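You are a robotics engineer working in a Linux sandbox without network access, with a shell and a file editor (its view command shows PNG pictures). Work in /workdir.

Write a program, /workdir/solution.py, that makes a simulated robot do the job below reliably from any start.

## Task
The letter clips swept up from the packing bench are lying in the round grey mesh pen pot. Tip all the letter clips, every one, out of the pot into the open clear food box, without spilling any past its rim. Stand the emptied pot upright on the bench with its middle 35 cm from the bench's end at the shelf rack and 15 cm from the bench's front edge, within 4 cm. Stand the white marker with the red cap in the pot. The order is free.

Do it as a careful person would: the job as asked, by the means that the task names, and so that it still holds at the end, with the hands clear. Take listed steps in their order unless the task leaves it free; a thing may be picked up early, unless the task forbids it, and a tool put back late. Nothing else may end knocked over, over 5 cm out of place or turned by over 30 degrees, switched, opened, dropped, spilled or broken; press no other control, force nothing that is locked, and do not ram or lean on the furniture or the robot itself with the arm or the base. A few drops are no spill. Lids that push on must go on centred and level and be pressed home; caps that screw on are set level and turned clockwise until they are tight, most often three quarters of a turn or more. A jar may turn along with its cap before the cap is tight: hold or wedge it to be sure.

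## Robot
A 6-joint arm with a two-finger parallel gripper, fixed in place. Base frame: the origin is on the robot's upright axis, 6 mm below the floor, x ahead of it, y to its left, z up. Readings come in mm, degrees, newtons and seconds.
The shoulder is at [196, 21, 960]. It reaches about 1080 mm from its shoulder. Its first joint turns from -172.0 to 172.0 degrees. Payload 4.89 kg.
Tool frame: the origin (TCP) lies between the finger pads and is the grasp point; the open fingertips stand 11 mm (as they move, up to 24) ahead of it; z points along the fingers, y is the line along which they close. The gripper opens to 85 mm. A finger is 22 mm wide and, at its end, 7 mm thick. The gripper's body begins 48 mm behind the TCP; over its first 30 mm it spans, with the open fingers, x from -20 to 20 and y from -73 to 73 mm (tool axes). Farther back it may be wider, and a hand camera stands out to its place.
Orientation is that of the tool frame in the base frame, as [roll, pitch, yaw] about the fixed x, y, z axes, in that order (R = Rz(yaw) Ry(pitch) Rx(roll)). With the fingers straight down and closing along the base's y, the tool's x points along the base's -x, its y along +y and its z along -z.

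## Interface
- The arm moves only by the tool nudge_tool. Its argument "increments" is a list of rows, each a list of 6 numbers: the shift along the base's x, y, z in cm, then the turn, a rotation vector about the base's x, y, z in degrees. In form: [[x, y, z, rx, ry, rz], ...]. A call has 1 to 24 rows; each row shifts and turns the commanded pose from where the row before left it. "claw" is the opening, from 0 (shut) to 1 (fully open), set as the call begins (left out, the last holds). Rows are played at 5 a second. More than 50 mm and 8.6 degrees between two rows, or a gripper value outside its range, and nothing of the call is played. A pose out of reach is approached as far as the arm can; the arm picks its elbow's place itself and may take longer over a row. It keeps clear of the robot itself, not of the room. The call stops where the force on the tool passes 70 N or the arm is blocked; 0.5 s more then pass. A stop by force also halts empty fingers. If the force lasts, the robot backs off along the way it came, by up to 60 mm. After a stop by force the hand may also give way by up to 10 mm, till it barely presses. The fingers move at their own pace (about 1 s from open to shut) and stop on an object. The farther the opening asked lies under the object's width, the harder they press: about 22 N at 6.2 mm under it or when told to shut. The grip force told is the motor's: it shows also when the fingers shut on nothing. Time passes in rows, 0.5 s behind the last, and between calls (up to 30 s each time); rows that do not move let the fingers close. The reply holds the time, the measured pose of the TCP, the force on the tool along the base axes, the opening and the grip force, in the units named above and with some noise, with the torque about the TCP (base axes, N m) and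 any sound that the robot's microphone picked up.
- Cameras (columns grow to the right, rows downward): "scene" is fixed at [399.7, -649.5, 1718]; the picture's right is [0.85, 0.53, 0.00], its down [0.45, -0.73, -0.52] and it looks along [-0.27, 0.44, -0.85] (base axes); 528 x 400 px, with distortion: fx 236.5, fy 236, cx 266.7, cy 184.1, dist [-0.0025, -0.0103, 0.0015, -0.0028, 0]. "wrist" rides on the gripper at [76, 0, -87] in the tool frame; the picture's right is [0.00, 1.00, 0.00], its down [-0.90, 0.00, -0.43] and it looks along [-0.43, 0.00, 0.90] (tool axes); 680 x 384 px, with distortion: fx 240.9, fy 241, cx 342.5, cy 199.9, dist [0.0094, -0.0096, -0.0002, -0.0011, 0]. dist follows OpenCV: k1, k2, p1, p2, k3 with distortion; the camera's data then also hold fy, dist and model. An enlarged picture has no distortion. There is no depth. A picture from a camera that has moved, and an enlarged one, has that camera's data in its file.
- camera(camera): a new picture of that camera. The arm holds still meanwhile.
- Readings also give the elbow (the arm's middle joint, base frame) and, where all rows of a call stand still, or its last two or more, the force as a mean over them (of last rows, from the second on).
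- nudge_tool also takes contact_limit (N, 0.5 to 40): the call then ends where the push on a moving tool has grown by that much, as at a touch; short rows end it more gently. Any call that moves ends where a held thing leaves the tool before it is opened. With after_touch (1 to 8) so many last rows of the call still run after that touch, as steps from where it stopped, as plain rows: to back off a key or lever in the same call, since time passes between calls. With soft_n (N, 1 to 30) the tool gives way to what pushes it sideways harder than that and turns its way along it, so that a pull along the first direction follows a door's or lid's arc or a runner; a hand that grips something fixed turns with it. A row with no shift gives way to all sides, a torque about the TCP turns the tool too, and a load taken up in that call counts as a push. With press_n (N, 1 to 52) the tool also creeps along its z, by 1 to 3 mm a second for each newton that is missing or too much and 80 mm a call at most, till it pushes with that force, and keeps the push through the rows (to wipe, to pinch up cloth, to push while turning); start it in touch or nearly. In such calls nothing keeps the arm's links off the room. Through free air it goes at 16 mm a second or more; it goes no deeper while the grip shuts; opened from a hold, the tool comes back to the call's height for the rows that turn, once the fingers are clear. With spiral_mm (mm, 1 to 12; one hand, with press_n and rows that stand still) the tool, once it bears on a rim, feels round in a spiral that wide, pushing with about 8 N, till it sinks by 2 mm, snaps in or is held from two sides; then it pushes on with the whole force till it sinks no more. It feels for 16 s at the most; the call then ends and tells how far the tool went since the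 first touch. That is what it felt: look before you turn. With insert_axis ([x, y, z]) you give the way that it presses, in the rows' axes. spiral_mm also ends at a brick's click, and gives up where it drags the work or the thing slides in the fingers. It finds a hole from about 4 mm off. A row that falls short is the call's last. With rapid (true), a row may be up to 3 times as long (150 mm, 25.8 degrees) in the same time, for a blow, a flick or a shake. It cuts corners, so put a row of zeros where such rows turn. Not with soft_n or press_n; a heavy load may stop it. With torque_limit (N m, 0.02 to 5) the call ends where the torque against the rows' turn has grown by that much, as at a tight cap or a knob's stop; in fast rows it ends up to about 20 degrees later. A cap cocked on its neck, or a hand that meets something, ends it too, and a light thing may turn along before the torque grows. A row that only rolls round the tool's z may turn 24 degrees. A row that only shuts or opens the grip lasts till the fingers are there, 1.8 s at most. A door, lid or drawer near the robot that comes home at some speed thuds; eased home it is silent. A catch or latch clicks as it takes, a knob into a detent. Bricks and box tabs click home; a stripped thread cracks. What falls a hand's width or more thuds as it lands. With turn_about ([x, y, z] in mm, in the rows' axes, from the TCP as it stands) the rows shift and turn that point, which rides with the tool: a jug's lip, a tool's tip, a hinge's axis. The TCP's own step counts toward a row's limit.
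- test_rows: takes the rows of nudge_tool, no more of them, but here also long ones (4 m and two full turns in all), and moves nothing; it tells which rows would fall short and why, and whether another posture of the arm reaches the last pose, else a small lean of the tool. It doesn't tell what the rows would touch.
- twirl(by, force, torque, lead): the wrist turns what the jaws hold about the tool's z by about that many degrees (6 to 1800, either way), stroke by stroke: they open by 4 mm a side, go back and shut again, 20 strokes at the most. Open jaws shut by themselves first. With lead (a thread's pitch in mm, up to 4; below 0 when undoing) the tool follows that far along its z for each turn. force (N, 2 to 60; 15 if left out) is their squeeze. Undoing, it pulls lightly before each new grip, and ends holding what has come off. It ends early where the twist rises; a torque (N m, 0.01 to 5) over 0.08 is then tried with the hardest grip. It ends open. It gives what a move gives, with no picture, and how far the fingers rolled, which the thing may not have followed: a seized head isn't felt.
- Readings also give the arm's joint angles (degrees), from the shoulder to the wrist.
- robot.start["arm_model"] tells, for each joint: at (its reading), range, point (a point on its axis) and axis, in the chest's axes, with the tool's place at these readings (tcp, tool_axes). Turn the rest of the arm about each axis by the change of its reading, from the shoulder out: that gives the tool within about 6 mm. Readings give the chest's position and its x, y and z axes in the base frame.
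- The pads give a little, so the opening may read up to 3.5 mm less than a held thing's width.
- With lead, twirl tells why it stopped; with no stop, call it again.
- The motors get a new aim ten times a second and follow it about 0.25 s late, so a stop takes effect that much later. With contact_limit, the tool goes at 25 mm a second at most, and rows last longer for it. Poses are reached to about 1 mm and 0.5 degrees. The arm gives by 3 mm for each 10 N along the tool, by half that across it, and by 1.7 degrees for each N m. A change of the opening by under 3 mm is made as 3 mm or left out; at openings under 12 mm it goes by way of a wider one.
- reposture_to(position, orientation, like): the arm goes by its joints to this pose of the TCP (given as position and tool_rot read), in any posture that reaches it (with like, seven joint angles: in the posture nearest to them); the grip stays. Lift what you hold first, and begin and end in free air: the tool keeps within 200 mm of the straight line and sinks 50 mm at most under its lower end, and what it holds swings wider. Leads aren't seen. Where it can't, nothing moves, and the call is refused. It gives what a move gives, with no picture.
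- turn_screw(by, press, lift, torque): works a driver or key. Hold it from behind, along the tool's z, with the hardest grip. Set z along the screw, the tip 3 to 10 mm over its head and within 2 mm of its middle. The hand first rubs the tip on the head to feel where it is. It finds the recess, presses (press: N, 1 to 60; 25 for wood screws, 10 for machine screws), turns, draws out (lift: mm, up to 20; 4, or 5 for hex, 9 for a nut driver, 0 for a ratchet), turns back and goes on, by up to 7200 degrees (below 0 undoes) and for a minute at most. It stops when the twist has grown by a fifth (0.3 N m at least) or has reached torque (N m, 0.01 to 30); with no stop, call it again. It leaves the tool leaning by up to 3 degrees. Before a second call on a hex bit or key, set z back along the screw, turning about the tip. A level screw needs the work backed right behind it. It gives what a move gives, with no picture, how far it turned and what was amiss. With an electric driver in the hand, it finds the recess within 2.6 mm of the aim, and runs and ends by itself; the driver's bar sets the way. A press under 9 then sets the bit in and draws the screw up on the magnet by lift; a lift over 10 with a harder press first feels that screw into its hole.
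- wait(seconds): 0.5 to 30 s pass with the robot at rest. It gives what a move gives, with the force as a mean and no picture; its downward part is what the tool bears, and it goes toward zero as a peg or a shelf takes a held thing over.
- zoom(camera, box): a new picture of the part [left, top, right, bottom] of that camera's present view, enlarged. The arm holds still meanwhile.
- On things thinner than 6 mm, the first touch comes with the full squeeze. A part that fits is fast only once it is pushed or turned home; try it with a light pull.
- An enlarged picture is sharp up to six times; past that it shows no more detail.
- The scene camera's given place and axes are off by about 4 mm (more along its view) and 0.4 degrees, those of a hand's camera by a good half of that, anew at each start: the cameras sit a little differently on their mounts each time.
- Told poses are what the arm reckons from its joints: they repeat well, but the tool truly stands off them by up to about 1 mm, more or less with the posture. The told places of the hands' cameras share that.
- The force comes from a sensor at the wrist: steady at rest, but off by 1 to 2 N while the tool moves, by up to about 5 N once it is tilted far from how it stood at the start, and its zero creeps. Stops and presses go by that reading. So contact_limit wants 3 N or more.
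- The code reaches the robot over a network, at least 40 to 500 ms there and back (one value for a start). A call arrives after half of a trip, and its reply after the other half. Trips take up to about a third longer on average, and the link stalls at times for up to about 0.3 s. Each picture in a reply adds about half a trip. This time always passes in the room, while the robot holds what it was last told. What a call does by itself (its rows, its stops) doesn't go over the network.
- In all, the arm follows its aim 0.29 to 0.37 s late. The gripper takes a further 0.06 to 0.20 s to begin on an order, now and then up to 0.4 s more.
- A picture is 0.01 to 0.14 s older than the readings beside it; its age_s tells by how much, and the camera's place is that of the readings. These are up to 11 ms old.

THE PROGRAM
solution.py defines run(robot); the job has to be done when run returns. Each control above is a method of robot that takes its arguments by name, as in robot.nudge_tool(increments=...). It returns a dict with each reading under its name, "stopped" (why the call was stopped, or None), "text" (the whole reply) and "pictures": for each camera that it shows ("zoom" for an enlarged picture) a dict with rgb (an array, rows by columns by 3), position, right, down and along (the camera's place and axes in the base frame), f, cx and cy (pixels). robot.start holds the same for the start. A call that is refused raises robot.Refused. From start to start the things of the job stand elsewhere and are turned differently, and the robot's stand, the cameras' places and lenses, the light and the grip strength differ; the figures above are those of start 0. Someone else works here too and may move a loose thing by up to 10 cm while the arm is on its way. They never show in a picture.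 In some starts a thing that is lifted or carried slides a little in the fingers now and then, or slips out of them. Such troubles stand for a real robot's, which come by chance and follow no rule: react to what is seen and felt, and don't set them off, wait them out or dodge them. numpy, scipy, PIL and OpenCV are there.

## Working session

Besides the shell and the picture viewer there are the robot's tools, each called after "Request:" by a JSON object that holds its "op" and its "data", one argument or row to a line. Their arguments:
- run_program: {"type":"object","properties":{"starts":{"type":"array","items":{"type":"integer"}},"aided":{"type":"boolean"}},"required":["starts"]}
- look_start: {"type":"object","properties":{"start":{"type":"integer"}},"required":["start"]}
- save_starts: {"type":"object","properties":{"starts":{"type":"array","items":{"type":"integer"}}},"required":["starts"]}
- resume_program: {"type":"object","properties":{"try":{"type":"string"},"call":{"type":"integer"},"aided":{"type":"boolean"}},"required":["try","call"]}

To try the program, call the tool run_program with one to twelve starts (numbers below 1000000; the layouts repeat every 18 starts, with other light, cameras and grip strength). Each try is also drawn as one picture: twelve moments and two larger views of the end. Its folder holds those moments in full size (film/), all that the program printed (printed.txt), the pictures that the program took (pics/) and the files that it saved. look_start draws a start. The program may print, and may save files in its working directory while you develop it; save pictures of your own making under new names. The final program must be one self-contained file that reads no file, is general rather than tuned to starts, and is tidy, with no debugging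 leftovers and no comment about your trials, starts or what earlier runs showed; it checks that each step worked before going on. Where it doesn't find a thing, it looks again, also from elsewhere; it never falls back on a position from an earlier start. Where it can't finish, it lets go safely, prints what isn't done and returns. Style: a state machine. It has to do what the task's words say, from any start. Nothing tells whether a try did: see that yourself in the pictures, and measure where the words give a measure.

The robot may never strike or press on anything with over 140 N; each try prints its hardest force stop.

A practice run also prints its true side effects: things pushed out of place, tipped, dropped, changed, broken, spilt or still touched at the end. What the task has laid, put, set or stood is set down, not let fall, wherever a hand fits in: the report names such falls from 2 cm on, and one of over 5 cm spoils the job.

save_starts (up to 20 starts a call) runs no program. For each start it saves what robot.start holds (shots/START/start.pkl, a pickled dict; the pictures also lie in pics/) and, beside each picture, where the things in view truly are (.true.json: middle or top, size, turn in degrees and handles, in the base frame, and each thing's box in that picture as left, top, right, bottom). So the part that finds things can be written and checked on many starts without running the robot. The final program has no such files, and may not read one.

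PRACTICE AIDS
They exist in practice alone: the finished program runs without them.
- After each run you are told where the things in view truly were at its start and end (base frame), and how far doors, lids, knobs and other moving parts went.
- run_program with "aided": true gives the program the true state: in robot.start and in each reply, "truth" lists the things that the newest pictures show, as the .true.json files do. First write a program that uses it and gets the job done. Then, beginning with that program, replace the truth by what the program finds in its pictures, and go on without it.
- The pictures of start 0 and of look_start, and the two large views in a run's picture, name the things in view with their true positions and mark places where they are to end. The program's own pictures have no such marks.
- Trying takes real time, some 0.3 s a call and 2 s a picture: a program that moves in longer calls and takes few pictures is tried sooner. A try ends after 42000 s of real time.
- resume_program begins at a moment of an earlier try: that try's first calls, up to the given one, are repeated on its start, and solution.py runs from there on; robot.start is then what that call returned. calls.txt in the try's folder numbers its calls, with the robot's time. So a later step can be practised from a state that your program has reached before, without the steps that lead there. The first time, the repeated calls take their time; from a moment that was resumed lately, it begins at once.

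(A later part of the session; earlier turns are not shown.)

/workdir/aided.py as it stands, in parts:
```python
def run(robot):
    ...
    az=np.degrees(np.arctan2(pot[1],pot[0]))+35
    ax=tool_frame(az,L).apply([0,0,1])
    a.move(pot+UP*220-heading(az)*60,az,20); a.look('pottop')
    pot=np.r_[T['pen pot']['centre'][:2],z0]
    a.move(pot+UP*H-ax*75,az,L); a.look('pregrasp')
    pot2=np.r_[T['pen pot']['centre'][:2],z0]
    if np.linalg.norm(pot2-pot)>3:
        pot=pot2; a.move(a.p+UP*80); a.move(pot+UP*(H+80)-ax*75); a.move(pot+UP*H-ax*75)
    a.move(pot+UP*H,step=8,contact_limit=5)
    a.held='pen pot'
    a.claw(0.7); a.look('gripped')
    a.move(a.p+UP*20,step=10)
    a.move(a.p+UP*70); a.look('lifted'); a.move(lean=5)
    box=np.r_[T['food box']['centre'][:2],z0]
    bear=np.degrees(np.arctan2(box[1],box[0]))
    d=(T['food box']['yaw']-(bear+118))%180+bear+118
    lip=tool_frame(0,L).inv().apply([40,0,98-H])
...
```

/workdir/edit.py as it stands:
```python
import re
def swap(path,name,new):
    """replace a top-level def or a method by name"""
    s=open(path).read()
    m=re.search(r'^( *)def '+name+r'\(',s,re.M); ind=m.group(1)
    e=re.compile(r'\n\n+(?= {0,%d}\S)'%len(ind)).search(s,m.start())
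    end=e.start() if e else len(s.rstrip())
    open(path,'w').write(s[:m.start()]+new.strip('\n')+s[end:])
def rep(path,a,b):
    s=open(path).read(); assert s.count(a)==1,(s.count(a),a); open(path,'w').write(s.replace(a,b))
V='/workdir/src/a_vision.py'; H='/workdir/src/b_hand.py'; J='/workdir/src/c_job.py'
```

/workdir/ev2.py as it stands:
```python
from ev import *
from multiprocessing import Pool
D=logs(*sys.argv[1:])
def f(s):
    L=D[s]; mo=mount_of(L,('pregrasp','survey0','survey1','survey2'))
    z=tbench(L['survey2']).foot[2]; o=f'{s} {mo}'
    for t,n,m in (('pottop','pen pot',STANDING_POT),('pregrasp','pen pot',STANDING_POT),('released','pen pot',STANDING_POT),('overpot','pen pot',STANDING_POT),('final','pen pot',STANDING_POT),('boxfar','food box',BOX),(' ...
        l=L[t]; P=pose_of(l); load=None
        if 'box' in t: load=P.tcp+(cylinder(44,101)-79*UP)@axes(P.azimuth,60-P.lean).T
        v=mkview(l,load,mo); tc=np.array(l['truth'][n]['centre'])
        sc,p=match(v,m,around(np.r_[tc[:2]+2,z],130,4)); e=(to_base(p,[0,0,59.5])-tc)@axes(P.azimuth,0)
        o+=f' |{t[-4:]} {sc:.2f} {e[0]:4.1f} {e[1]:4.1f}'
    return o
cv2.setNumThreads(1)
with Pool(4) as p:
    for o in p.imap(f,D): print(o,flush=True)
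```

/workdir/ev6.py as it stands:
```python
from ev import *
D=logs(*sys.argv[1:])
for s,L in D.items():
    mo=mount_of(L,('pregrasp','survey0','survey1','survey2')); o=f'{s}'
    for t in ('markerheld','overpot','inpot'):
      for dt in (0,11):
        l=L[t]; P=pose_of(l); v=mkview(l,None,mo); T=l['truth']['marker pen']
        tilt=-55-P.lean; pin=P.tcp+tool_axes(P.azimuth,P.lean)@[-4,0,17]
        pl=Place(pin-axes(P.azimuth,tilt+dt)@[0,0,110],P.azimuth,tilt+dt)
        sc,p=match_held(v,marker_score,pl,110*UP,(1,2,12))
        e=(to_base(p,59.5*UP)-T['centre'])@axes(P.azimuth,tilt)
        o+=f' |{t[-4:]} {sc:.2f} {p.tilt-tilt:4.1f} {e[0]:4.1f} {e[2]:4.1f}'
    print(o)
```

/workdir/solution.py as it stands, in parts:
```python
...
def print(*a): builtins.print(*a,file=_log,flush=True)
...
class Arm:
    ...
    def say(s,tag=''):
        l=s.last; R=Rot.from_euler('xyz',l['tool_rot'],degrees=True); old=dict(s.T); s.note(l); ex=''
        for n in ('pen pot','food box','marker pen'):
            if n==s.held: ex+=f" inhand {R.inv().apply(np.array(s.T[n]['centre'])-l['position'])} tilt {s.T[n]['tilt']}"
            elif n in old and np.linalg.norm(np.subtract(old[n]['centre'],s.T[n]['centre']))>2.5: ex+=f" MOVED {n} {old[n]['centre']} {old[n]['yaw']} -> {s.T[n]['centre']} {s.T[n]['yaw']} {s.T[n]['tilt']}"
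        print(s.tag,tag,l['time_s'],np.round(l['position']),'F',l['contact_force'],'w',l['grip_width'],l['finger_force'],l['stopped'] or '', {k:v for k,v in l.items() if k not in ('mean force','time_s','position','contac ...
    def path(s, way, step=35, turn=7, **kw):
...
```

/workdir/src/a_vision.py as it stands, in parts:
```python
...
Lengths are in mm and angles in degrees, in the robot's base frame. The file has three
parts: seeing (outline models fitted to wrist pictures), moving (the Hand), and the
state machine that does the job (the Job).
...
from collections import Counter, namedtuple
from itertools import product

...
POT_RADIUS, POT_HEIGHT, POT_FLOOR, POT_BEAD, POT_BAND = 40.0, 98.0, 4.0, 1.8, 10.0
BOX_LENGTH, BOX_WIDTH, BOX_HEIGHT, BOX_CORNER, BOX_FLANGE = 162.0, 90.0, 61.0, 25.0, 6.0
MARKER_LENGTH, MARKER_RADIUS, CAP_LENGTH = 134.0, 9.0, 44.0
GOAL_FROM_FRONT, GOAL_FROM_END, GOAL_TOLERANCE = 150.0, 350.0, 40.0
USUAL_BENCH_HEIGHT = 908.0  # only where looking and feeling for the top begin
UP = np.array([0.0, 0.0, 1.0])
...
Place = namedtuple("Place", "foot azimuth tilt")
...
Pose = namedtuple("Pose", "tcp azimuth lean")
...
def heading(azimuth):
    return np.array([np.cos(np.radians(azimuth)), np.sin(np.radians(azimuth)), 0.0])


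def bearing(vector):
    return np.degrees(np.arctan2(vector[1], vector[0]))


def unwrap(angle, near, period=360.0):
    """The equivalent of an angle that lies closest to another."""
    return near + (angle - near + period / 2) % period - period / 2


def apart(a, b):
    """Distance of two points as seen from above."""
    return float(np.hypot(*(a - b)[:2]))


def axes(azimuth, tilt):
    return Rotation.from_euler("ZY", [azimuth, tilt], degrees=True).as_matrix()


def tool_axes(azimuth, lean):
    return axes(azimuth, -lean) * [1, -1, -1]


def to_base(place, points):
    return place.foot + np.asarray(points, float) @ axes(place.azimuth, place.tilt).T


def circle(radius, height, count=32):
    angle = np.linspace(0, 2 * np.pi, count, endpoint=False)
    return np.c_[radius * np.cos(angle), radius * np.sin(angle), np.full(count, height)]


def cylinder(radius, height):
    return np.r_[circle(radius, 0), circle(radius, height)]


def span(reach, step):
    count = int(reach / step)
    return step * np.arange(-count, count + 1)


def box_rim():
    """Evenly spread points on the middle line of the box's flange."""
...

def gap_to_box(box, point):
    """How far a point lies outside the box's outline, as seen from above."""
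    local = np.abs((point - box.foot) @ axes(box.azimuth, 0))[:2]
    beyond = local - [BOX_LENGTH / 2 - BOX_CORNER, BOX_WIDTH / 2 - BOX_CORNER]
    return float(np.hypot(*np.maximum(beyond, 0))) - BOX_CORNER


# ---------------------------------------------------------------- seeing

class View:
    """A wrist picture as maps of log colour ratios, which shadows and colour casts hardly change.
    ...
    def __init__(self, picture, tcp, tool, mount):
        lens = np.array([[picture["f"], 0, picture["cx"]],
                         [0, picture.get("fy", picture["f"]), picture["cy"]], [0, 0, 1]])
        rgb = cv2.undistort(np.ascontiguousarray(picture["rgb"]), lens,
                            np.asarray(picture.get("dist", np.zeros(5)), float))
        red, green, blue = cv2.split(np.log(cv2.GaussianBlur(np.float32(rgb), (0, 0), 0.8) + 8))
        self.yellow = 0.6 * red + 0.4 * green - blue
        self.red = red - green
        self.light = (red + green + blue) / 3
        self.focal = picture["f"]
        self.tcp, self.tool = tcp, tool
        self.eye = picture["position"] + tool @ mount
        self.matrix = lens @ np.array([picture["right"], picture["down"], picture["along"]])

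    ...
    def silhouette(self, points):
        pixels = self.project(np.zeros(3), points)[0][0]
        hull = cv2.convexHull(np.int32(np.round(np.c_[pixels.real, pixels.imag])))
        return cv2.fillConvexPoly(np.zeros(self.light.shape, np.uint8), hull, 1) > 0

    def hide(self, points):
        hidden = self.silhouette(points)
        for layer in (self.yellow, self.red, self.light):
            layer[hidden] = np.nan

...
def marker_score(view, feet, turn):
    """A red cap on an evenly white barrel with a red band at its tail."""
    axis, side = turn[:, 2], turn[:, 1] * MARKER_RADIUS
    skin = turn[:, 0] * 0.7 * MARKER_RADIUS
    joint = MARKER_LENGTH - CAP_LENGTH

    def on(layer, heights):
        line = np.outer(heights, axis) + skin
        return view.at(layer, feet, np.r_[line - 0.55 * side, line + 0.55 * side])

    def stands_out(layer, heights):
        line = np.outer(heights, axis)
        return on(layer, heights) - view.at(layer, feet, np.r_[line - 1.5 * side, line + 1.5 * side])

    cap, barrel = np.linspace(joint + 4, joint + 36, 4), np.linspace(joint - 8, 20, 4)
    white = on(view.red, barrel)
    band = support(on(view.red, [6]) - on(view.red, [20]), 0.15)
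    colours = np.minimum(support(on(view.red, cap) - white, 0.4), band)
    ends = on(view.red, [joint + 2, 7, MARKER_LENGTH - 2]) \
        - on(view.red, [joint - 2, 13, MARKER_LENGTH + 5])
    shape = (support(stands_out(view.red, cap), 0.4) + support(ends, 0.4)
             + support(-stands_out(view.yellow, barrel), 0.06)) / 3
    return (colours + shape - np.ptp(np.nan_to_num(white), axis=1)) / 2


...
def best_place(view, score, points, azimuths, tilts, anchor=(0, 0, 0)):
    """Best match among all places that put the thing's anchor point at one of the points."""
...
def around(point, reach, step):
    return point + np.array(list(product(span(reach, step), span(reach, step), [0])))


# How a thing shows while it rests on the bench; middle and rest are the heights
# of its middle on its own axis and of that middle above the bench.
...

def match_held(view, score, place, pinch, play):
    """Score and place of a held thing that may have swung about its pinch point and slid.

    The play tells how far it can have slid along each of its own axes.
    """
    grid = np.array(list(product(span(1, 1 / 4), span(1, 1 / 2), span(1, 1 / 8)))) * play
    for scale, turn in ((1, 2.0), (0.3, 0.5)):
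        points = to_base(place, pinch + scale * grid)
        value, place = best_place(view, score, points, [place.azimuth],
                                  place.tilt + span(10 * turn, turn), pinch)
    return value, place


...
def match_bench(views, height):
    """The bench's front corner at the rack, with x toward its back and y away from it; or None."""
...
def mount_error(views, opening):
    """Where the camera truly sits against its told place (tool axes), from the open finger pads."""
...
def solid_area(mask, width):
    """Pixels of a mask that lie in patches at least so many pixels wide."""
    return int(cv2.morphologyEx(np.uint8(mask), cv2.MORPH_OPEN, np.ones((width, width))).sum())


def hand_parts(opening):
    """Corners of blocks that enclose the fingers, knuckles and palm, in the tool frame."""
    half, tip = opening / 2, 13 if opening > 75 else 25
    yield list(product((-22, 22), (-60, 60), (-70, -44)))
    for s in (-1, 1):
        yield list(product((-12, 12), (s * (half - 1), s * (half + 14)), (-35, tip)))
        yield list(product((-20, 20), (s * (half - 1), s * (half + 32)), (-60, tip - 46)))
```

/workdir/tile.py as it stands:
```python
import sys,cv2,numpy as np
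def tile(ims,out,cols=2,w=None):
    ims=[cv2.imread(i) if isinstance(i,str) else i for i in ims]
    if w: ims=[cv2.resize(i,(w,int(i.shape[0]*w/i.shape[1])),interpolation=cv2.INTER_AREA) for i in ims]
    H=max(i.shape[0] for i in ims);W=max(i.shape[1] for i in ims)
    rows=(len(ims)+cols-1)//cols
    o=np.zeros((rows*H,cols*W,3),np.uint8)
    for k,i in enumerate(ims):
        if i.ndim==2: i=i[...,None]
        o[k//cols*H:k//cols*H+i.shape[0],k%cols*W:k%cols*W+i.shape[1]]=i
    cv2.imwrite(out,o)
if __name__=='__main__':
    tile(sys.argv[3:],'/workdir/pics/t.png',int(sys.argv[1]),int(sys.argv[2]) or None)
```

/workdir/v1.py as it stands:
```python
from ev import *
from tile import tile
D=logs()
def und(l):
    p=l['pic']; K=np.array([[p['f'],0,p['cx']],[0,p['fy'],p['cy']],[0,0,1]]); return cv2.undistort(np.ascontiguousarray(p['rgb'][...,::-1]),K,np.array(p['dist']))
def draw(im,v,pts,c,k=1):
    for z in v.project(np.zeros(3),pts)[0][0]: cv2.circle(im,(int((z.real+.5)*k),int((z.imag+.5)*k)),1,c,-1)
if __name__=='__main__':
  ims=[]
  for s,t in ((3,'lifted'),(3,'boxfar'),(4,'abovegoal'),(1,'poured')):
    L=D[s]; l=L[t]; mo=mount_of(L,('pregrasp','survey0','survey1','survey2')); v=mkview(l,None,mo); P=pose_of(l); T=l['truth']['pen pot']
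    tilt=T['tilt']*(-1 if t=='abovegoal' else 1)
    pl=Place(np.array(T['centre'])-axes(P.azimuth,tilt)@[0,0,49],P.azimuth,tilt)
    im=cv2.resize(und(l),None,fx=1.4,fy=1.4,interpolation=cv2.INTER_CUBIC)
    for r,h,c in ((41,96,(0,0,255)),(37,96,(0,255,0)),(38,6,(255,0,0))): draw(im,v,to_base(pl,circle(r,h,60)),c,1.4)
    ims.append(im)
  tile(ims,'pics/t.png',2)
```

```bash
cd /workdir && python3 - <<'E'
from edit import *
rep(V,"skin = turn[:, 0] * 0.7 * MARKER_RADIUS","skin = turn[:, 0] * 0.83 * MARKER_RADIUS")
rep(V,"np.linspace(joint - 8, 20, 4)","np.linspace(joint - 8, 22, 4)")
rep(V,"on(view.red, [6]) - on(view.red, [20])","on(view.red, [9]) - on(view.red, [22])")
rep(V,"""    ends = on(view.red, [joint + 2, 7, MARKER_LENGTH - 2]) \\
        - on(view.red, [joint - 2, 13, MARKER_LENGTH + 5])
""","""    ends = (on(view.red, [12, joint + 2, MARKER_LENGTH - 4])
            - on(view.red, [16, joint - 2, MARKER_LENGTH + 2]))
""")
E
python3 ev6.py | head -7; python3 ev2.py | cut -c140-; cat ev1.py
```

```text
0 |held 0.60  5.0 -1.1 -3.2 |held 0.60  4.5 -2.5 -3.3 |rpot 0.49  2.5 -0.0  0.9 |rpot 0.49  2.5  0.5  1.0 |npot 0.47  3.0  1.2 -0.9 |npot 0.47  2.5  1.2 -0.9
1 |held 0.63  3.5 -2.1 -2.6 |held 0.64  3.0 -2.2 -2.3 |rpot 0.53  3.0 -1.0 -3.8 |rpot 0.54  4.5 -2.0 -3.8 |npot 0.48  4.0 -1.3 -3.8 |npot 0.48  4.5 -1.8 -3.8
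2 |held 0.61  3.5 -2.4 -2.7 |held 0.61  3.0 -1.8 -2.6 |rpot 0.54  3.0 -1.6 -3.3 |rpot 0.53  3.0 -2.2 -3.5 |npot 0.46  2.0 -0.3 -0.8 |npot 0.46  2.5  0.8 -0.4
3 |held 0.62  3.5 -1.3 -3.7 |held 0.62  3.0 -0.5 -3.6 |rpot 0.53  4.0  1.2 -0.8 |rpot 0.53  3.0  0.2 -0.7 |npot 0.49  1.5  0.3  2.0 |npot 0.49  2.0  0.7  2.1
4 |held 0.64  2.5  0.2 -1.9 |held 0.64  2.5 -0.9 -2.1 |rpot 0.58  2.0  0.2 -1.9 |rpot 0.58  2.0  0.6 -1.8 |npot 0.49  3.5 -0.1 -1.9 |npot 0.49  3.0 -0.5 -1.8
5 |held 0.62  4.0 -0.8 -3.3 |held 0.62  4.0 -0.7 -3.2 |rpot 0.55  4.0 -1.3 -2.5 |rpot 0.55  4.0 -1.9 -2.7 |npot 0.46  2.0  1.6 -0.3 |npot 0.46  2.0  1.7 -0.1
6 |held 0.63  2.0 -0.9 -0.0 |held 0.63  2.0 -0.9 -0.3 |rpot 0.50  1.0 -0.2  0.5 |rpot 0.50  1.0  0.1  0.6 |npot 0.48  1.5 -0.3 -0.5 |npot 0.48  2.5  0.7 -0.2
.5 |rtop 0.72 -0.2  2.1 |near 0.71 -1.2  1.1
  1.2 |rtop 0.74  0.2  3.7 |near 0.73  0.0  1.9
  1.6 |rtop 0.73 -0.5  1.9 |near 0.72 -0.5  0.3
.5 |rtop 0.71  0.6  2.1 |near 0.74  0.9  1.7
 -0.4 |rtop 0.73  0.7  1.5 |near 0.73  0.8  0.5
 -1.0 |rtop 0.74 -0.1  1.9 |near 0.74  0.9  0.9
  0.0 |rtop 0.77 -0.6  2.0 |near 0.77 -0.3  0.7
 -0.8 |rtop 0.77  0.2  3.2 |near 0.76  0.5  1.2
.2 |rtop 0.77  1.4  2.4 |near 0.77  1.5  1.0
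 -0.4 |rtop 0.73  1.0  1.4 |near 0.73  0.5  0.3
  1.2  0.2 |rtop 0.72  0.4  1.8 |near 0.71  0.9  0.9
3 -0.7 |rtop 0.74 -0.5  2.0 |near 0.74  0.5  1.0
5  0.9 |rtop 0.73 -0.0  2.1 |near 0.73  0.9  0.6
from ev import *
D=logs(*sys.argv[1:])
for s,L in D.items():
    V=[mkview(L[f'survey{k}']) for k in range(3)]; tb=tbench(L['survey2']); T=L['survey2']['truth']
    b=match_bench(V,tb.foot[2]); o=f'{s}'
    for n,m in (('pen pot',STANDING_POT),('food box',BOX),('marker pen',LYING_MARKER)):
        o+=' | '+n[-3:]; t=time.time(); fp=0; tc=np.array(T[n]['centre'])
        for v in V:
            S=spots(b); d=np.hypot(*(S-tc)[:,:2].T)
            sc,p=match(v,m,S[d<20]); c=to_base(p,[0,0,59.5])
            o+=f" {sc:.2f}/{apart(c,tc):.0f}"
            sc,p=match(v,m,S[d>50])
            if sc>fp: fp=sc; w=((p.foot-b.foot)@axes(b.azimuth,0))[:2].round()
        o+=f' FP {fp:.2f}{w}'
    print(o,flush=True)
```

```bash
cd /workdir && cat > v3.py <<'E'
from v1 import *
ims=[]
for t in ('boxfar','poured','boxafter','abovegoal'):
  for s in (0,1,2,4,6,7,9,12):
    im=und(D[s][t])[165:384,232:452]; ims.append(np.uint8(255*(im/255.)**0.6))
tile(ims,'pics/t.png',8)
E
python3 v3.py
```

```text
(no output)
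```

View /workdir/pics/t.png

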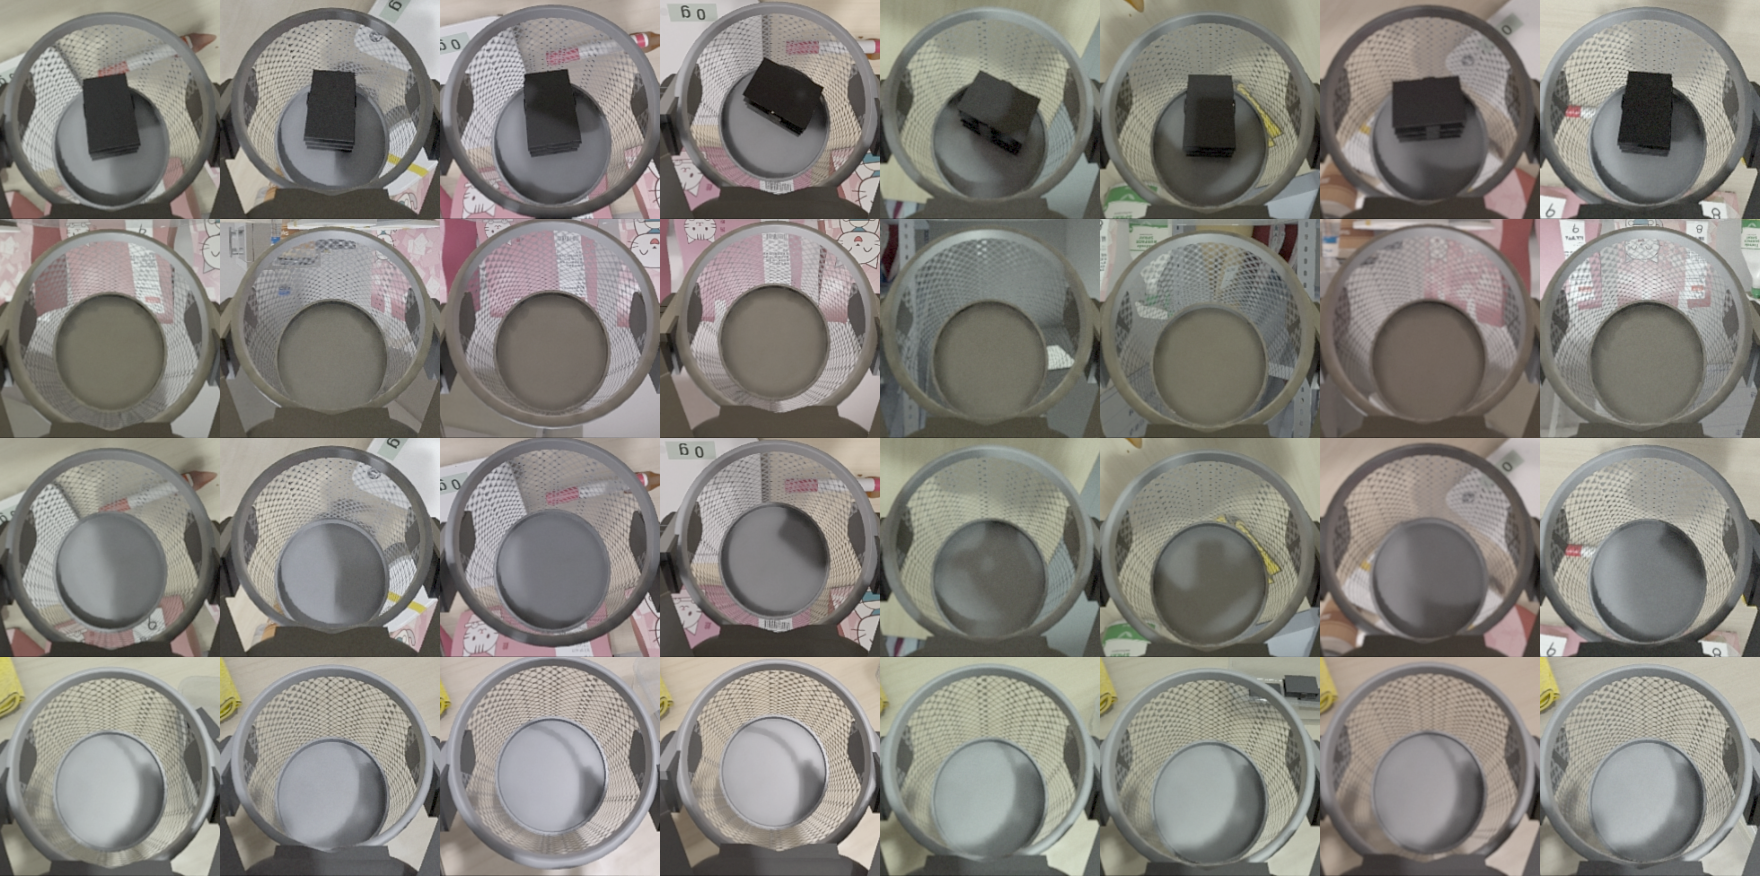

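```bash
cd /workdir && python3 - <<'E'
from edit import *
s=open(V).read()
a=s.index("def gap_to_box"); b=s.index("# ---------------------------------------------------------------- seeing")
s=s[:a]+s[b:]
a=s.index("# How a thing shows while it rests"); b=s.index("def match_held")
s=s[:a]+'''# How a thing shows while it rests on the bench. Its middle lies so far along its own axis and
# rests so high above the bench; its outline is a rectangle's half sides and a border round that.
Model = namedtuple("Model", "name score enough azimuths tilt middle rest outline")
STANDING_POT = Model("pot", pot_score, 0.36, [0], 0, 0, 0, (0, 0, POT_RADIUS))
BOX = Model("box", box_score, 0.36, range(0, 180, 5), 0, 0, 0,
            (BOX_LENGTH / 2 - BOX_CORNER, BOX_WIDTH / 2 - BOX_CORNER, BOX_CORNER))
LYING_MARKER = Model("marker", marker_score, 0.43, range(0, 360, 8), -90, MARKER_LENGTH / 2,
                     MARKER_RADIUS, (MARKER_LENGTH / 2, MARKER_RADIUS, 0))
MODELS = (STANDING_POT, BOX, LYING_MARKER)


class Sighting(namedtuple("Sighting", "score place model")):
    """A thing on the bench as one picture shows it."""

    @property
    def sure(self):
        return self.score >= self.model.enough

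    @property
    def spot(self):
        """The point of the bench under its middle."""
        return to_base(self.place, self.model.middle * UP) - self.model.rest * UP

    def gap(self, points):
        """How far points lie outside its outline, as seen from above."""
        *half_sides, border = self.model.outline
        local = np.abs((points - self.spot) @ axes(self.place.azimuth, 0))[..., :2]
        return np.linalg.norm(np.maximum(local - half_sides, 0), axis=-1) - border


def match(view, model, spots):
    """The best match of a model at or near the given spots of the bench."""
    points = spots + model.rest * UP
    anchor = model.middle * UP
    score, place = best_place(view, model.score, points, model.azimuths, [model.tilt], anchor)
    for step in (2.0, 1.0, 0.4):
        turns = span(3 * step, step) if len(model.azimuths) > 1 else np.zeros(1)
        score, place = best_place(view, model.score, around(to_base(place, anchor), 3 * step, step),
                                  place.azimuth + turns, [model.tilt], anchor)
    return Sighting(score, place, model)


'''+s[b:]
s=s.replace('''def circle(radius''','''def placed(anchor, point, azimuth, tilt):
    """The place of a thing that has its own anchor point at the given point."""
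    return Place(point - axes(azimuth, tilt) @ anchor, azimuth, tilt)


def raised(pose, height):
    return pose._replace(tcp=pose.tcp + height * UP)


def backed(pose, distance):
    return pose._replace(tcp=pose.tcp - distance * tool_axes(pose.azimuth, pose.lean)[:, 2])


def circle(radius''',1)
s=s.replace('''def hand_parts(opening):''','''def black_area(view, region, depth):
    """Pixels of a region in solid patches that are darker than most of it by so much."""
    return solid_area(region & (view.light < np.nanmedian(view.light[region]) - depth), 7)


def red_area(view, region):
    return solid_area(region & (view.red > np.nanmedian(view.red[region]) + 0.5), 3)


def hand_parts(opening):''',1)
open(V,'w').write(s)
E
cat > src/b_hand.py <<'E'


# ---------------------------------------------------------------- moving

CAMERA = np.array([76.0, 0.0, -87.0])  # in the tool frame
SHUT_FINGERTIP = 24.0
TRANSIT_REACH = 780.0  # from the robot's axis; farther out the raised arm is at full stretch

# How a thing is held: the height on its axis that is pinched, the point of the tool that does
# it, the claw settings, how it shows in the hand, and the height of the TCP for carrying it.
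Hold = namedtuple("Hold", "name radius length pinch pad wide tight score enough play level")
POT_HOLD = Hold("pot", POT_RADIUS, POT_HEIGHT, pinch=79, pad=(0, 0, 0), wide=1.0, tight=0.7,
                score=held_pot_score, enough=0.2, play=(6, 2, 12), level=170)
MARKER_HOLD = Hold("marker", MARKER_RADIUS, MARKER_LENGTH, pinch=110, pad=(-4, 0, 17), wide=0.5,
                   tight=0.0, score=marker_score, enough=0.35, play=(1, 2, 12), level=245)
EMPTY_LEVEL = 200


class Setback(Exception):
    """A step went wrong in a way that another attempt may mend."""


class Load:
    """A thing between the fingers, which is upright when the tool has a certain lean."""

    def __init__(self, hold, upright_lean):
        self.hold, self.upright_lean = hold, upright_lean
        self.tcp = hold.pinch * UP - tool_axes(0, upright_lean) @ hold.pad  # in the thing's axes

    def pose(self, place):
        return Pose(to_base(place, self.tcp), place.azimuth, self.upright_lean - place.tilt)

    def place(self, pose):
        return placed(self.tcp, pose.tcp, pose.azimuth, self.upright_lean - pose.lean)

    def hull(self, pose, margin=0):
        body = cylinder(self.hold.radius + margin, self.hold.length + 2 * margin)
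        return to_base(self.place(pose), body - margin * UP)

    def follow(self, view, pose):
        """Take account of any sliding in the fingers, then blank the thing out of the view."""
        hold = self.hold
        score, place = match_held(view, hold.score, self.place(pose), hold.pinch * UP, hold.play)
        if score >= hold.enough:
            self.tcp = (pose.tcp - place.foot) @ axes(place.azimuth, place.tilt)
            self.upright_lean = pose.lean + place.tilt
        view.hide(self.hull(pose, 4))


def wrist_azimuth(azimuth, point):
    """The nearest azimuth that the last joint can give the tool above a point."""
    middle = bearing(point) + 168
    return float(np.clip(unwrap(azimuth, middle), middle - 172, middle + 172))


class Hand:
    """The arm, its gripper and its camera. A move that goes wrong raises a Setback."""

    def __init__(self, robot):
        self.robot = robot
        self.mount = np.zeros(3)
        self.load = None
        self.taken_at = None
        self.note(robot.start)

    def note(self, reply):
        self.opening = reply["grip_width"]
        self.tool = Rotation.from_euler("xyz", reply["tool_rot"], degrees=True).as_matrix()
        joints = reply["joint angles"]
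        azimuth = unwrap(bearing(self.tool[:, 1]) + 90, joints[0] + 180 - joints[-1])
        lean = np.degrees(np.arctan2(self.tool[:, 2] @ heading(azimuth), -self.tool[2, 2]))
        self.pose = Pose(np.array(reply["position"], float), azimuth, lean)

    def shoot(self):
        return self.robot.camera(camera="wrist")["pictures"]["wrist"], self.pose.tcp, self.tool

    def look(self, shot=None):
        view = View(*(shot or self.shoot()), self.mount)
        for part in hand_parts(self.opening):
            view.hide(view.tcp + part @ view.tool.T)
        return view

    def rows(self, way, step, turn):
        rows, tool = [], self.tool
        here = np.hstack(self.pose)
        for there in map(np.hstack, way):
            change = there - here
            count = max(np.linalg.norm(change[:3]) / step, np.linalg.norm(change[3:]) / turn, 1)
            for point in np.linspace(here, there, int(np.ceil(count)) + 1)[1:]:
                turned = tool_axes(*point[3:])
                twist = Rotation.from_matrix(turned @ tool.T).as_rotvec(degrees=True)
                rows.append(np.r_[(point - here)[:3] / 10, twist].tolist())
                here, tool = point, turned
        return rows

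    def reaches(self, way):
        return "would fall short" not in self.robot.test_rows(increments=self.rows(way, 1000, 40))["text"]

    def play(self, rows, **options):
        """Play rows; tells whether a touch ended them."""
        for first in range(0, len(rows), 24):
            reply = self.robot.nudge_tool(increments=rows[first:first + 24], **options)
            self.note(reply)
            stopped = reply["stopped"] or ""
            if self.load and ("left the tool" in stopped or not self.spans(self.load.hold)):
                name, self.load = self.load.hold.name, None
                raise Setback(f"the {name} slipped out of the fingers")
            if "contact_limit" in options and "force" in stopped:
                return True
            if stopped or "out of reach" in reply["text"]:
                raise Setback(stopped or "a pose was out of reach")
        return False

    def move(self, *way, step=35, turn=7, **options):
        self.play(self.rows(way, step, turn), **options)

    def touches(self, *way, step=3):
        """Move gently; tells whether the tool met something on the way."""
        return self.play(self.rows(way, step, 3), contact_limit=4.5)

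    def route(self, goal, bench_height):
        """A way to a pose over the things on the bench; wide swings are made with hanging fingers."""
        level = bench_height + (self.load.hold.level if self.load else EMPTY_LEVEL)
        way = []
        for pose in (self.pose, goal):
            flat = pose.tcp[:2] * min(1, TRANSIT_REACH / np.hypot(*pose.tcp[:2]))
            way.append(pose._replace(tcp=np.r_[flat, max(level, pose.tcp[2])]))
        if abs(goal.azimuth - self.pose.azimuth) > 40:
            way[1:1] = [pose._replace(lean=min(pose.lean, 5)) for pose in way]
        return way + [goal]

    def set_claw(self, claw):
        self.play([[0.0] * 6] * 5, claw=claw)

    def spans(self, hold):
        return abs(self.opening - 2 * hold.radius) < 10

    def grip(self, load):
        self.set_claw(load.hold.tight)
        if not self.spans(load.hold):
            raise Setback(f"the fingers missed the {load.hold.name}")
        self.load, self.taken_at = load, self.pose

    def release(self):
        """Open just far enough, and draw the fingers straight back."""
        claw = self.load.hold.wide if self.load else min(1.0, self.opening / 85 + 0.35)
        self.load = None
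        self.set_claw(claw)
        self.move(backed(self.pose, 60), step=15)
E
cat > src/c_job.py <<'E'


# ---------------------------------------------------------------- the job

SURVEY_POSES = [Pose(np.array([x, y, USUAL_BENCH_HEIGHT + 420]), 180, 0)
                for x, y in ((560, -380), (600, -80), (560, 200))]
SEARCH_POSES = [Pose(np.array([x, y, USUAL_BENCH_HEIGHT + 300]), azimuth, 10)
                for x, y, azimuth in ((620, 150, 120), (720, -80, 90), (620, -350, 90))]
POT_GRIP_LEAN = 60
POT_GRIP_SIDES = (35, 325, 55, 305, 80, 280)  # azimuths against the bearing from the robot
MARKER_GRIP_LEANS = (35, 22, 10)
CARRY_TILT, POUR_TILT = 60, 126
ATTEMPTS = 6


class Impasse(Exception):
    """The job can't be finished."""


class Job:
    """The state machine. Each state is a method that returns the next one."""

    def __init__(self, robot):
        self.hand = Hand(robot)
        self.bench = None
        self.shots = []
        self.seen = {}
        self.emptied = self.spilled = self.pot_placed = self.marker_stood = False

    def run(self):
        state, visits = self.survey, Counter()
        while state:
            visits[state] += 1
            try:
                if visits[state] > ATTEMPTS:
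                    raise Impasse(f"too many attempts at {state.__name__}")
                state = state()
            except (Setback, self.hand.robot.Refused) as trouble:
                print(f"Setback in {state.__name__}: {trouble}")
                state = self.recover
            except Impasse as reason:
                print(f"Giving up: {reason}")
                state = self.let_go
        self.report()

    def next_step(self):
        if self.hand.load is None:
            if not (self.emptied and self.pot_placed):
                return self.take_pot
            return self.inspect if self.marker_stood else self.take_marker
        if self.hand.load.hold is MARKER_HOLD:
            return self.stand_marker
        return self.place_pot if self.emptied else self.pour

    def report(self):
        steps = {"tipping the clips into the box": self.emptied and not self.spilled,
                 "standing the pot at its place": self.pot_placed,
                 "standing the marker in the pot": self.marker_stood}
        undone = [step for step, done in steps.items() if not done]
        print("Not done: " + "; ".join(undone) if undone else "The job is done.")

    # ------------------------------------------------------------ states

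    def survey(self):
        """Find the bench's edges and the things on it."""
        for pose in SEARCH_POSES if self.shots else SURVEY_POSES:
            self.hand.move(pose, claw=1.0)
            self.shots.append(self.hand.shoot())
        self.read_survey(USUAL_BENCH_HEIGHT)
        for name in ("pot", "box", "marker"):
            if name not in self.seen:
                self.search(name)
        return self.feel_bench

    def feel_bench(self):
        """Find the bench's height by touch and the camera's seat by the fingers; measure anew."""
        hand = self.hand
        above = Pose(self.free_spot(110, 80) + (SHUT_FINGERTIP + 30) * UP, 180, 0)
        self.travel(above)
        views = [View(*shot, np.zeros(3)) for shot in self.shots + [hand.shoot()]]
        hand.mount = mount_error(views, hand.opening)
        hand.set_claw(0.0)
        if not hand.touches(raised(above, -65)):
            raise Impasse("the bench's top can't be felt")
        height = hand.pose.tcp[2] - SHUT_FINGERTIP
        hand.move(raised(above, 20))
        hand.set_claw(1.0)
        self.read_survey(height)
        return self.next_step()

    def take_pot(self):
        """Grip the pot under its rim from the side, so that its mouth stays free, and lift it."""
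        hand, load = self.hand, Load(POT_HOLD, POT_GRIP_LEAN)
        spot = self.seen["pot"].spot
        azimuth = bearing(spot) + POT_GRIP_SIDES[0]
        self.travel(Pose(spot + 220 * UP - 60 * heading(azimuth), azimuth, 20))
        pot = self.find("pot", hand.look())
        poses = [load.pose(pot.place._replace(azimuth=bearing(pot.spot) + side))
                 for side in POT_GRIP_SIDES]
        before, grip, _ = self.first_in_reach([backed(p, 75), p, raised(p, 90)] for p in poses)
        self.travel(before)
        if not self.still_there("pot", hand.look()):
            return self.take_pot
        if hand.touches(grip, step=8):
            raise Setback("the fingers met something on their way round the pot")
        self.pot_placed = False
        hand.grip(load)
        hand.move(raised(hand.pose, 20), step=10)
        return self.next_step()

    def pour(self):
        """Tip the pot along the box with its lip low over it, and see that it comes out empty."""
        hand = self.hand
        lookout = self.pouring_way()[0]
        self.travel(lookout)
        before = self.look_past_load()
        expected = self.seen["box"].spot
        if apart(self.find("box", before).spot, expected) > 20:
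            return self.pour
        way = self.pouring_way(lookout.azimuth)[1:]
        hand.move(way[0])
        if not self.still_there("box", self.look_past_load()):
            return self.pour
        hand.move(*way[1:3])
        hand.move(*way[3:], turn=2)
        if self.clips_in_pot():
            hand.move(*[raised(way[-1], 12), way[-1]] * 4)
        self.emptied = not self.clips_in_pot()
        hand.move(*[raised(pose, 8) for pose in way[::-1]], lookout)
        self.spilled |= self.black_beside_box(self.look_past_load()) > self.black_beside_box(before) + 150
        return self.next_step()

    def place_pot(self):
        """Right the pot just above its place, set it down, and see that it stands there."""
        hand, load = self.hand, self.hand.load
        spot = self.free_spot(POT_RADIUS + 22, GOAL_TOLERANCE / 2)
        azimuths = bearing(spot) + np.array(POT_GRIP_SIDES)
        azimuths[:2] = sorted(azimuths[:2], key=lambda azimuth: abs(azimuth - hand.pose.azimuth))
        way = self.first_in_reach(self.righting_way(spot, azimuth) for azimuth in azimuths)
        self.travel(way[0])
        hand.move(*way[1:], turn=5)
        self.look_past_load()
        standing = load.pose(Place(spot, way[0].azimuth, 0))
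        hand.move(raised(standing, 12), step=15)
        self.lower_onto(standing)
        hand.release()
        self.check_pot(hand.look())
        return self.next_step()

    def take_marker(self):
        """Pinch the marker's cap with the fingers leaning toward its tail, and lift it."""
        hand = self.hand
        marker = self.seen["marker"]
        azimuth = wrist_azimuth(marker.place.azimuth, marker.spot)
        behind = 60 * heading(azimuth) + 40 * heading(bearing(marker.spot))
        self.travel(Pose(marker.spot - behind + 130 * UP, azimuth, 10))
        marker = self.find("marker", hand.look())
        pinch = MARKER_HOLD.pinch * UP
        place = placed(pinch, to_base(marker.place, pinch),
                       wrist_azimuth(marker.place.azimuth, marker.spot), -90)
        poses = [Load(MARKER_HOLD, lean - 90).pose(place) for lean in MARKER_GRIP_LEANS]
        above, grip = self.first_in_reach([raised(pose, 30), pose] for pose in poses)
        hand.move(above, claw=MARKER_HOLD.wide)
        if not self.still_there("marker", hand.look()):
            return self.take_marker
        hand.touches(raised(grip, -10))
        if hand.pose.tcp[2] > grip.tcp[2] + 4:
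            raise Setback("the fingers met something above the bench")
        hand.move(raised(hand.pose, 4))
        hand.grip(Load(MARKER_HOLD, grip.lean - 90))
        hand.move(above, step=10)
        return self.next_step()

    def stand_marker(self):
        """Turn the marker upright over the pot, and lower it till it stands on the pot's floor."""
        hand, load = self.hand, self.hand.load
        spot = self.seen["pot"].spot
        self.travel(Pose(spot + MARKER_HOLD.level * UP, bearing(spot) + 148, -20))
        pot = self.find("pot", self.look_past_load())
        poses = [load.pose(Place(pot.spot + POT_FLOOR * UP, bearing(pot.spot) + side, 0))
                 for side in (148, 120, 210, 95)]
        above, standing = self.first_in_reach([raised(pose, POT_HEIGHT + 20), pose] for pose in poses)
        self.travel(above)
        if not self.still_there("pot", self.look_past_load()):
            return self.stand_marker
        self.lower_onto(standing)
        hand.release()
        self.marker_stood = True
        return self.inspect

    def inspect(self):
        """From well above, see that the pot stands at its place with the red cap over its rim."""
        self.travel(Pose(self.seen["pot"].spot + 260 * UP, 180, 10))
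        self.check_pot(self.hand.look())
        view = self.hand.look()
        top = self.seen["pot"].spot + POT_HEIGHT * UP
        self.marker_stood = red_area(view, view.silhouette(top + cylinder(POT_RADIUS + 12, 40))) > 40
        return None if self.pot_placed and self.marker_stood else self.next_step()

    def recover(self):
        """Let things come to rest and get clear of them."""
        self.hand.robot.wait(seconds=1.5)
        if self.bench is None:
            return self.survey
        if self.hand.load is None:
            self.hand.release()
        return self.next_step()

    def let_go(self):
        """Set a load down where it was taken or, failing that, on what is under it."""
        hand = self.hand
        steps = [lambda: self.travel(raised(hand.taken_at, 20)),
                 lambda: hand.touches(raised(hand.pose, self.height - hand.pose.tcp[2])),
                 hand.release] if hand.load else []
        for step in steps + [lambda: hand.move(hand.route(hand.pose, self.height)[0])]:
            with suppress(Setback, hand.robot.Refused):
                step()

    # ------------------------------------------------------------ where things are

    @property
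    def height(self):
        return self.bench.foot[2] if self.bench else USUAL_BENCH_HEIGHT

    @property
    def goal(self):
        return to_base(self.bench, [GOAL_FROM_FRONT, -GOAL_FROM_END, 0])

    def whole_bench(self):
        return to_base(self.bench, list(product(range(10, 560, 5), range(-1250, -30, 5), [0])))

    def read_survey(self, height):
        views = [self.hand.look(shot) for shot in self.shots]
        self.bench = match_bench(views, height)
        if self.bench is None:
            raise Setback("the bench's edges don't show")
        for name in ("pot", "box", "marker"):
            self.sight(name, views, self.whole_bench())

    def sight(self, name, views, spots):
        """Note where the views show a thing; tells whether they do."""
        sightings = [match(view, model, spots) for view in views for model in MODELS if model.name == name]
        best = max(sightings, key=lambda sighting: sighting.score - sighting.model.enough)
        if best.sure:
            self.seen[name] = best
        return best.sure

    def near(self, name):
        return around(np.r_[self.seen[name].spot[:2], self.height], 130, 4)

    def find(self, name, view):
        """A thing as the view shows it near its last place, or else as a search finds it."""
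        if not self.sight(name, [view], self.near(name)):
            self.search(name)
            raise Setback(f"the {name} was not where it had been")
        return self.seen[name]

    def search(self, name):
        for pose in SURVEY_POSES[::-1] + SEARCH_POSES[::-1]:
            self.travel(pose)
            view = self.look_past_load() if self.hand.load else self.hand.look()
            if self.sight(name, [view], self.whole_bench()):
                return
        raise Impasse(f"the {name} is nowhere to be seen on the bench")

    def still_there(self, name, view):
        """Whether a close view, which may show only part of a thing, fits its noted place."""
        _, place, model = self.seen[name]
        score, _ = best_place(view, model.score, around(place.foot, 3, 1),
                              place.azimuth + span(2, 1), [place.tilt])
        best = match(view, model, self.near(name))
        if score > max(0.7 * model.enough, best.score - 0.08):
            return True
        print(f"The {name} has moved.")
        if best.sure:
            self.seen[name] = best
        return False

    def check_pot(self, view):
        pot = self.find("pot", view)
        self.pot_placed = pot.model is STANDING_POT and apart(pot.spot, self.goal) < GOAL_TOLERANCE - 12

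    def look_past_load(self):
        view = self.hand.look()
        self.hand.load.follow(view, self.hand.pose)
        return view

    def clips_in_pot(self):
        view = self.hand.look()
        between_pads = cylinder(POT_RADIUS - 5, POT_HEIGHT) * [1, 0.75, 1]
        inside = view.silhouette(to_base(self.hand.load.place(self.hand.pose), between_pads))
        return black_area(view, inside, 0.8) > 400

    def black_beside_box(self, view):
        box = self.seen["box"]
        walls = to_base(box.place, np.r_[box_rim(), box_rim() * [1, 1, 0]])
        beside = view.silhouette(box.spot + circle(160, 0)) & ~view.silhouette(walls)
        return black_area(view, beside, 1.0)

    def free_spot(self, clearance, leeway):
        """The spot within the leeway of the goal that best keeps its distance from other things."""
        spots = around(self.goal, leeway, 4)
        off = np.linalg.norm(spots - self.goal, axis=1)
        held = self.hand.load and self.hand.load.hold.name
        gap = np.min([thing.gap(spots) for name, thing in self.seen.items() if name != held], axis=0)
        return spots[np.where(off <= leeway, off + 5 * np.maximum(clearance - gap, 0), np.inf).argmin()]

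    # ------------------------------------------------------------ ways

    def travel(self, pose):
        options = {} if self.hand.load else {"claw": 1.0}
        self.hand.move(*self.hand.route(pose, self.height), **options)

    def first_in_reach(self, ways):
        for way in ways:
            if self.hand.reaches(self.hand.route(way[0], self.height) + way[1:]):
                return way
        raise Impasse("the arm can't reach where it has to go")

    def lower_onto(self, standing):
        """Lower the load till it bears on something, which must be at the expected height."""
        touched = self.hand.touches(raised(standing, -20))
        if not touched or abs(self.hand.pose.tcp[2] - standing.tcp[2]) > 15:
            raise Setback(f"the {self.hand.load.hold.name} didn't come to stand where it should")

    def pouring_way(self, *azimuths):
        """A pose that overlooks the box, then the poses that tip the pot over it."""
        box, load = self.seen["box"], self.hand.load
        rim = box.spot + BOX_HEIGHT * UP

        def tipped(azimuth, tilt, back, above):
            lip = rim - back * heading(azimuth) + above * UP
            pose = load.pose(placed([POT_RADIUS, 0, POT_HEIGHT], lip, azimuth, tilt))
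            camera = pose.tcp + tool_axes(azimuth, pose.lean) @ CAMERA
            return raised(pose, max(0, rim[2] + 22 - camera[2]))

        def way(azimuth):
            tilts = (65, 78, 90, 95, 112, min(POUR_TILT, load.upright_lean + 74))
            return [tipped(azimuth, CARRY_TILT, 70, 120)] + [
                tipped(azimuth, tilt, 42, max(4, 12 + 100 * np.cos(np.radians(tilt)))) for tilt in tilts]

        wanted = azimuths or bearing(box.spot) + np.array([208, 118, 298])
        return self.first_in_reach(way(unwrap(box.place.azimuth, azimuth, 180) + skew)
                                   for skew in (0, 12, -12) for azimuth in wanted)

    def righting_way(self, spot, azimuth):
        """Poses that right the pot over a spot, low down unless it would sweep the box there."""
        load = self.hand.load
        way = [load.pose(placed(POT_HEIGHT / 2 * UP, spot, azimuth, tilt)) for tilt in (50, 35, 20, 0)]
        hulls = [load.hull(pose) for pose in way]
        free = self.seen["box"].gap(np.vstack(hulls)).min() > 10
        floor = self.height + 15 + (0 if free else BOX_HEIGHT)
        return [raised(pose, floor - hull[:, 2].min()) for pose, hull in zip(way, hulls)]


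def run(robot):
    Job(robot).run()
E
python3 - <<'E'
from edit import *
rep(V,"from itertools import product","from contextlib import suppress\nfrom itertools import product")
E
cat > src/dev_tail.py <<'E'


# ---- dev logging
import pickle as _pk, sys as _sys
np.set_printoptions(precision=1, suppress=True, linewidth=200)
_f = open('log.txt', 'w'); _L = []
def _p(*a): print(*a, file=_f, flush=True)
def _fmt(x):
    if isinstance(x, Sighting): return f'{x.model.name}/{x.model.tilt} {x.score:.2f} {x.spot} az{x.place.azimuth:.0f}'
    if isinstance(x, Pose): return f'{x.tcp} {x.azimuth:.0f} {x.lean:.0f}'
    if isinstance(x, (View, list)): return '.'
    if isinstance(x, np.ndarray) and x.size > 6: return '.'
    if isinstance(x, tuple): return '(' + ' '.join(map(_fmt, x)) + ')'
    if isinstance(x, float): return f'{x:.2f}'
    return getattr(x, '__name__', str(x))
def _wrap(c, n, pre=False):
    o = getattr(c, n)
    def w(s, *a, **k):
        if pre: _p('==', n)
        r = o(s, *a, **k)
        if not pre: _p('  ', n, *map(_fmt, a), '->', _fmt(r))
        return r
    w.__name__ = n; setattr(c, n, w)
for _n in 'survey feel_bench take_pot pour place_pot take_marker stand_marker inspect recover let_go'.split(): _wrap(Job, _n, True)
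for _n in 'still_there free_spot'.split(): _wrap(Job, _n)
def _g(n):
    o = globals()[n]
    def w(*a, **k):
        r = o(*a, **k); _p('    ', n, _fmt(r)); return r
    globals()[n] = w
for _n in 'match match_bench mount_error black_area red_area'.split(): _g(_n)
_on = Hand.note
def _note(s, r):
    _on(s, r); _p(f"  t{r['time_s']}", _fmt(s.pose), 'w', s.opening, 'F', r['contact_force'], (r.get('stopped') or '')[:90], r.get('heard') or '')
Hand.note = _note
_os = Hand.shoot
def _shoot(s):
    r = _os(s); _p('   pic', len(_L)); _L.append(dict(shot=r, opening=s.opening, mount=s.mount)); _pk.dump(_L, open('shots.pkl', 'wb')); return r
Hand.shoot = _shoot
_of = Load.follow
def _follow(s, v, p):
    sc = match_held(v, s.hold.score, s.place(p), s.hold.pinch * UP, s.hold.play)[0]
    _of(s, v, p); _p(f'     follow {sc:.2f}', s.tcp, f'{s.upright_lean:.1f}')
Load.follow = _follow
_or = Job.report
def _report(s):
    _or(s); print('goal', s.goal)
Job.report = _report
E
cat > build.sh <<'E'
#!/bin/bash
cd /workdir; cat src/a_vision.py src/b_hand.py src/c_job.py "$@" > solution.py; python3 -c "import ast;ast.parse(open('solution.py').read())"; wc -l solution.py
E
chmod +x build.sh; ./build.sh src/dev_tail.py
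```

```text
919 solution.py
```

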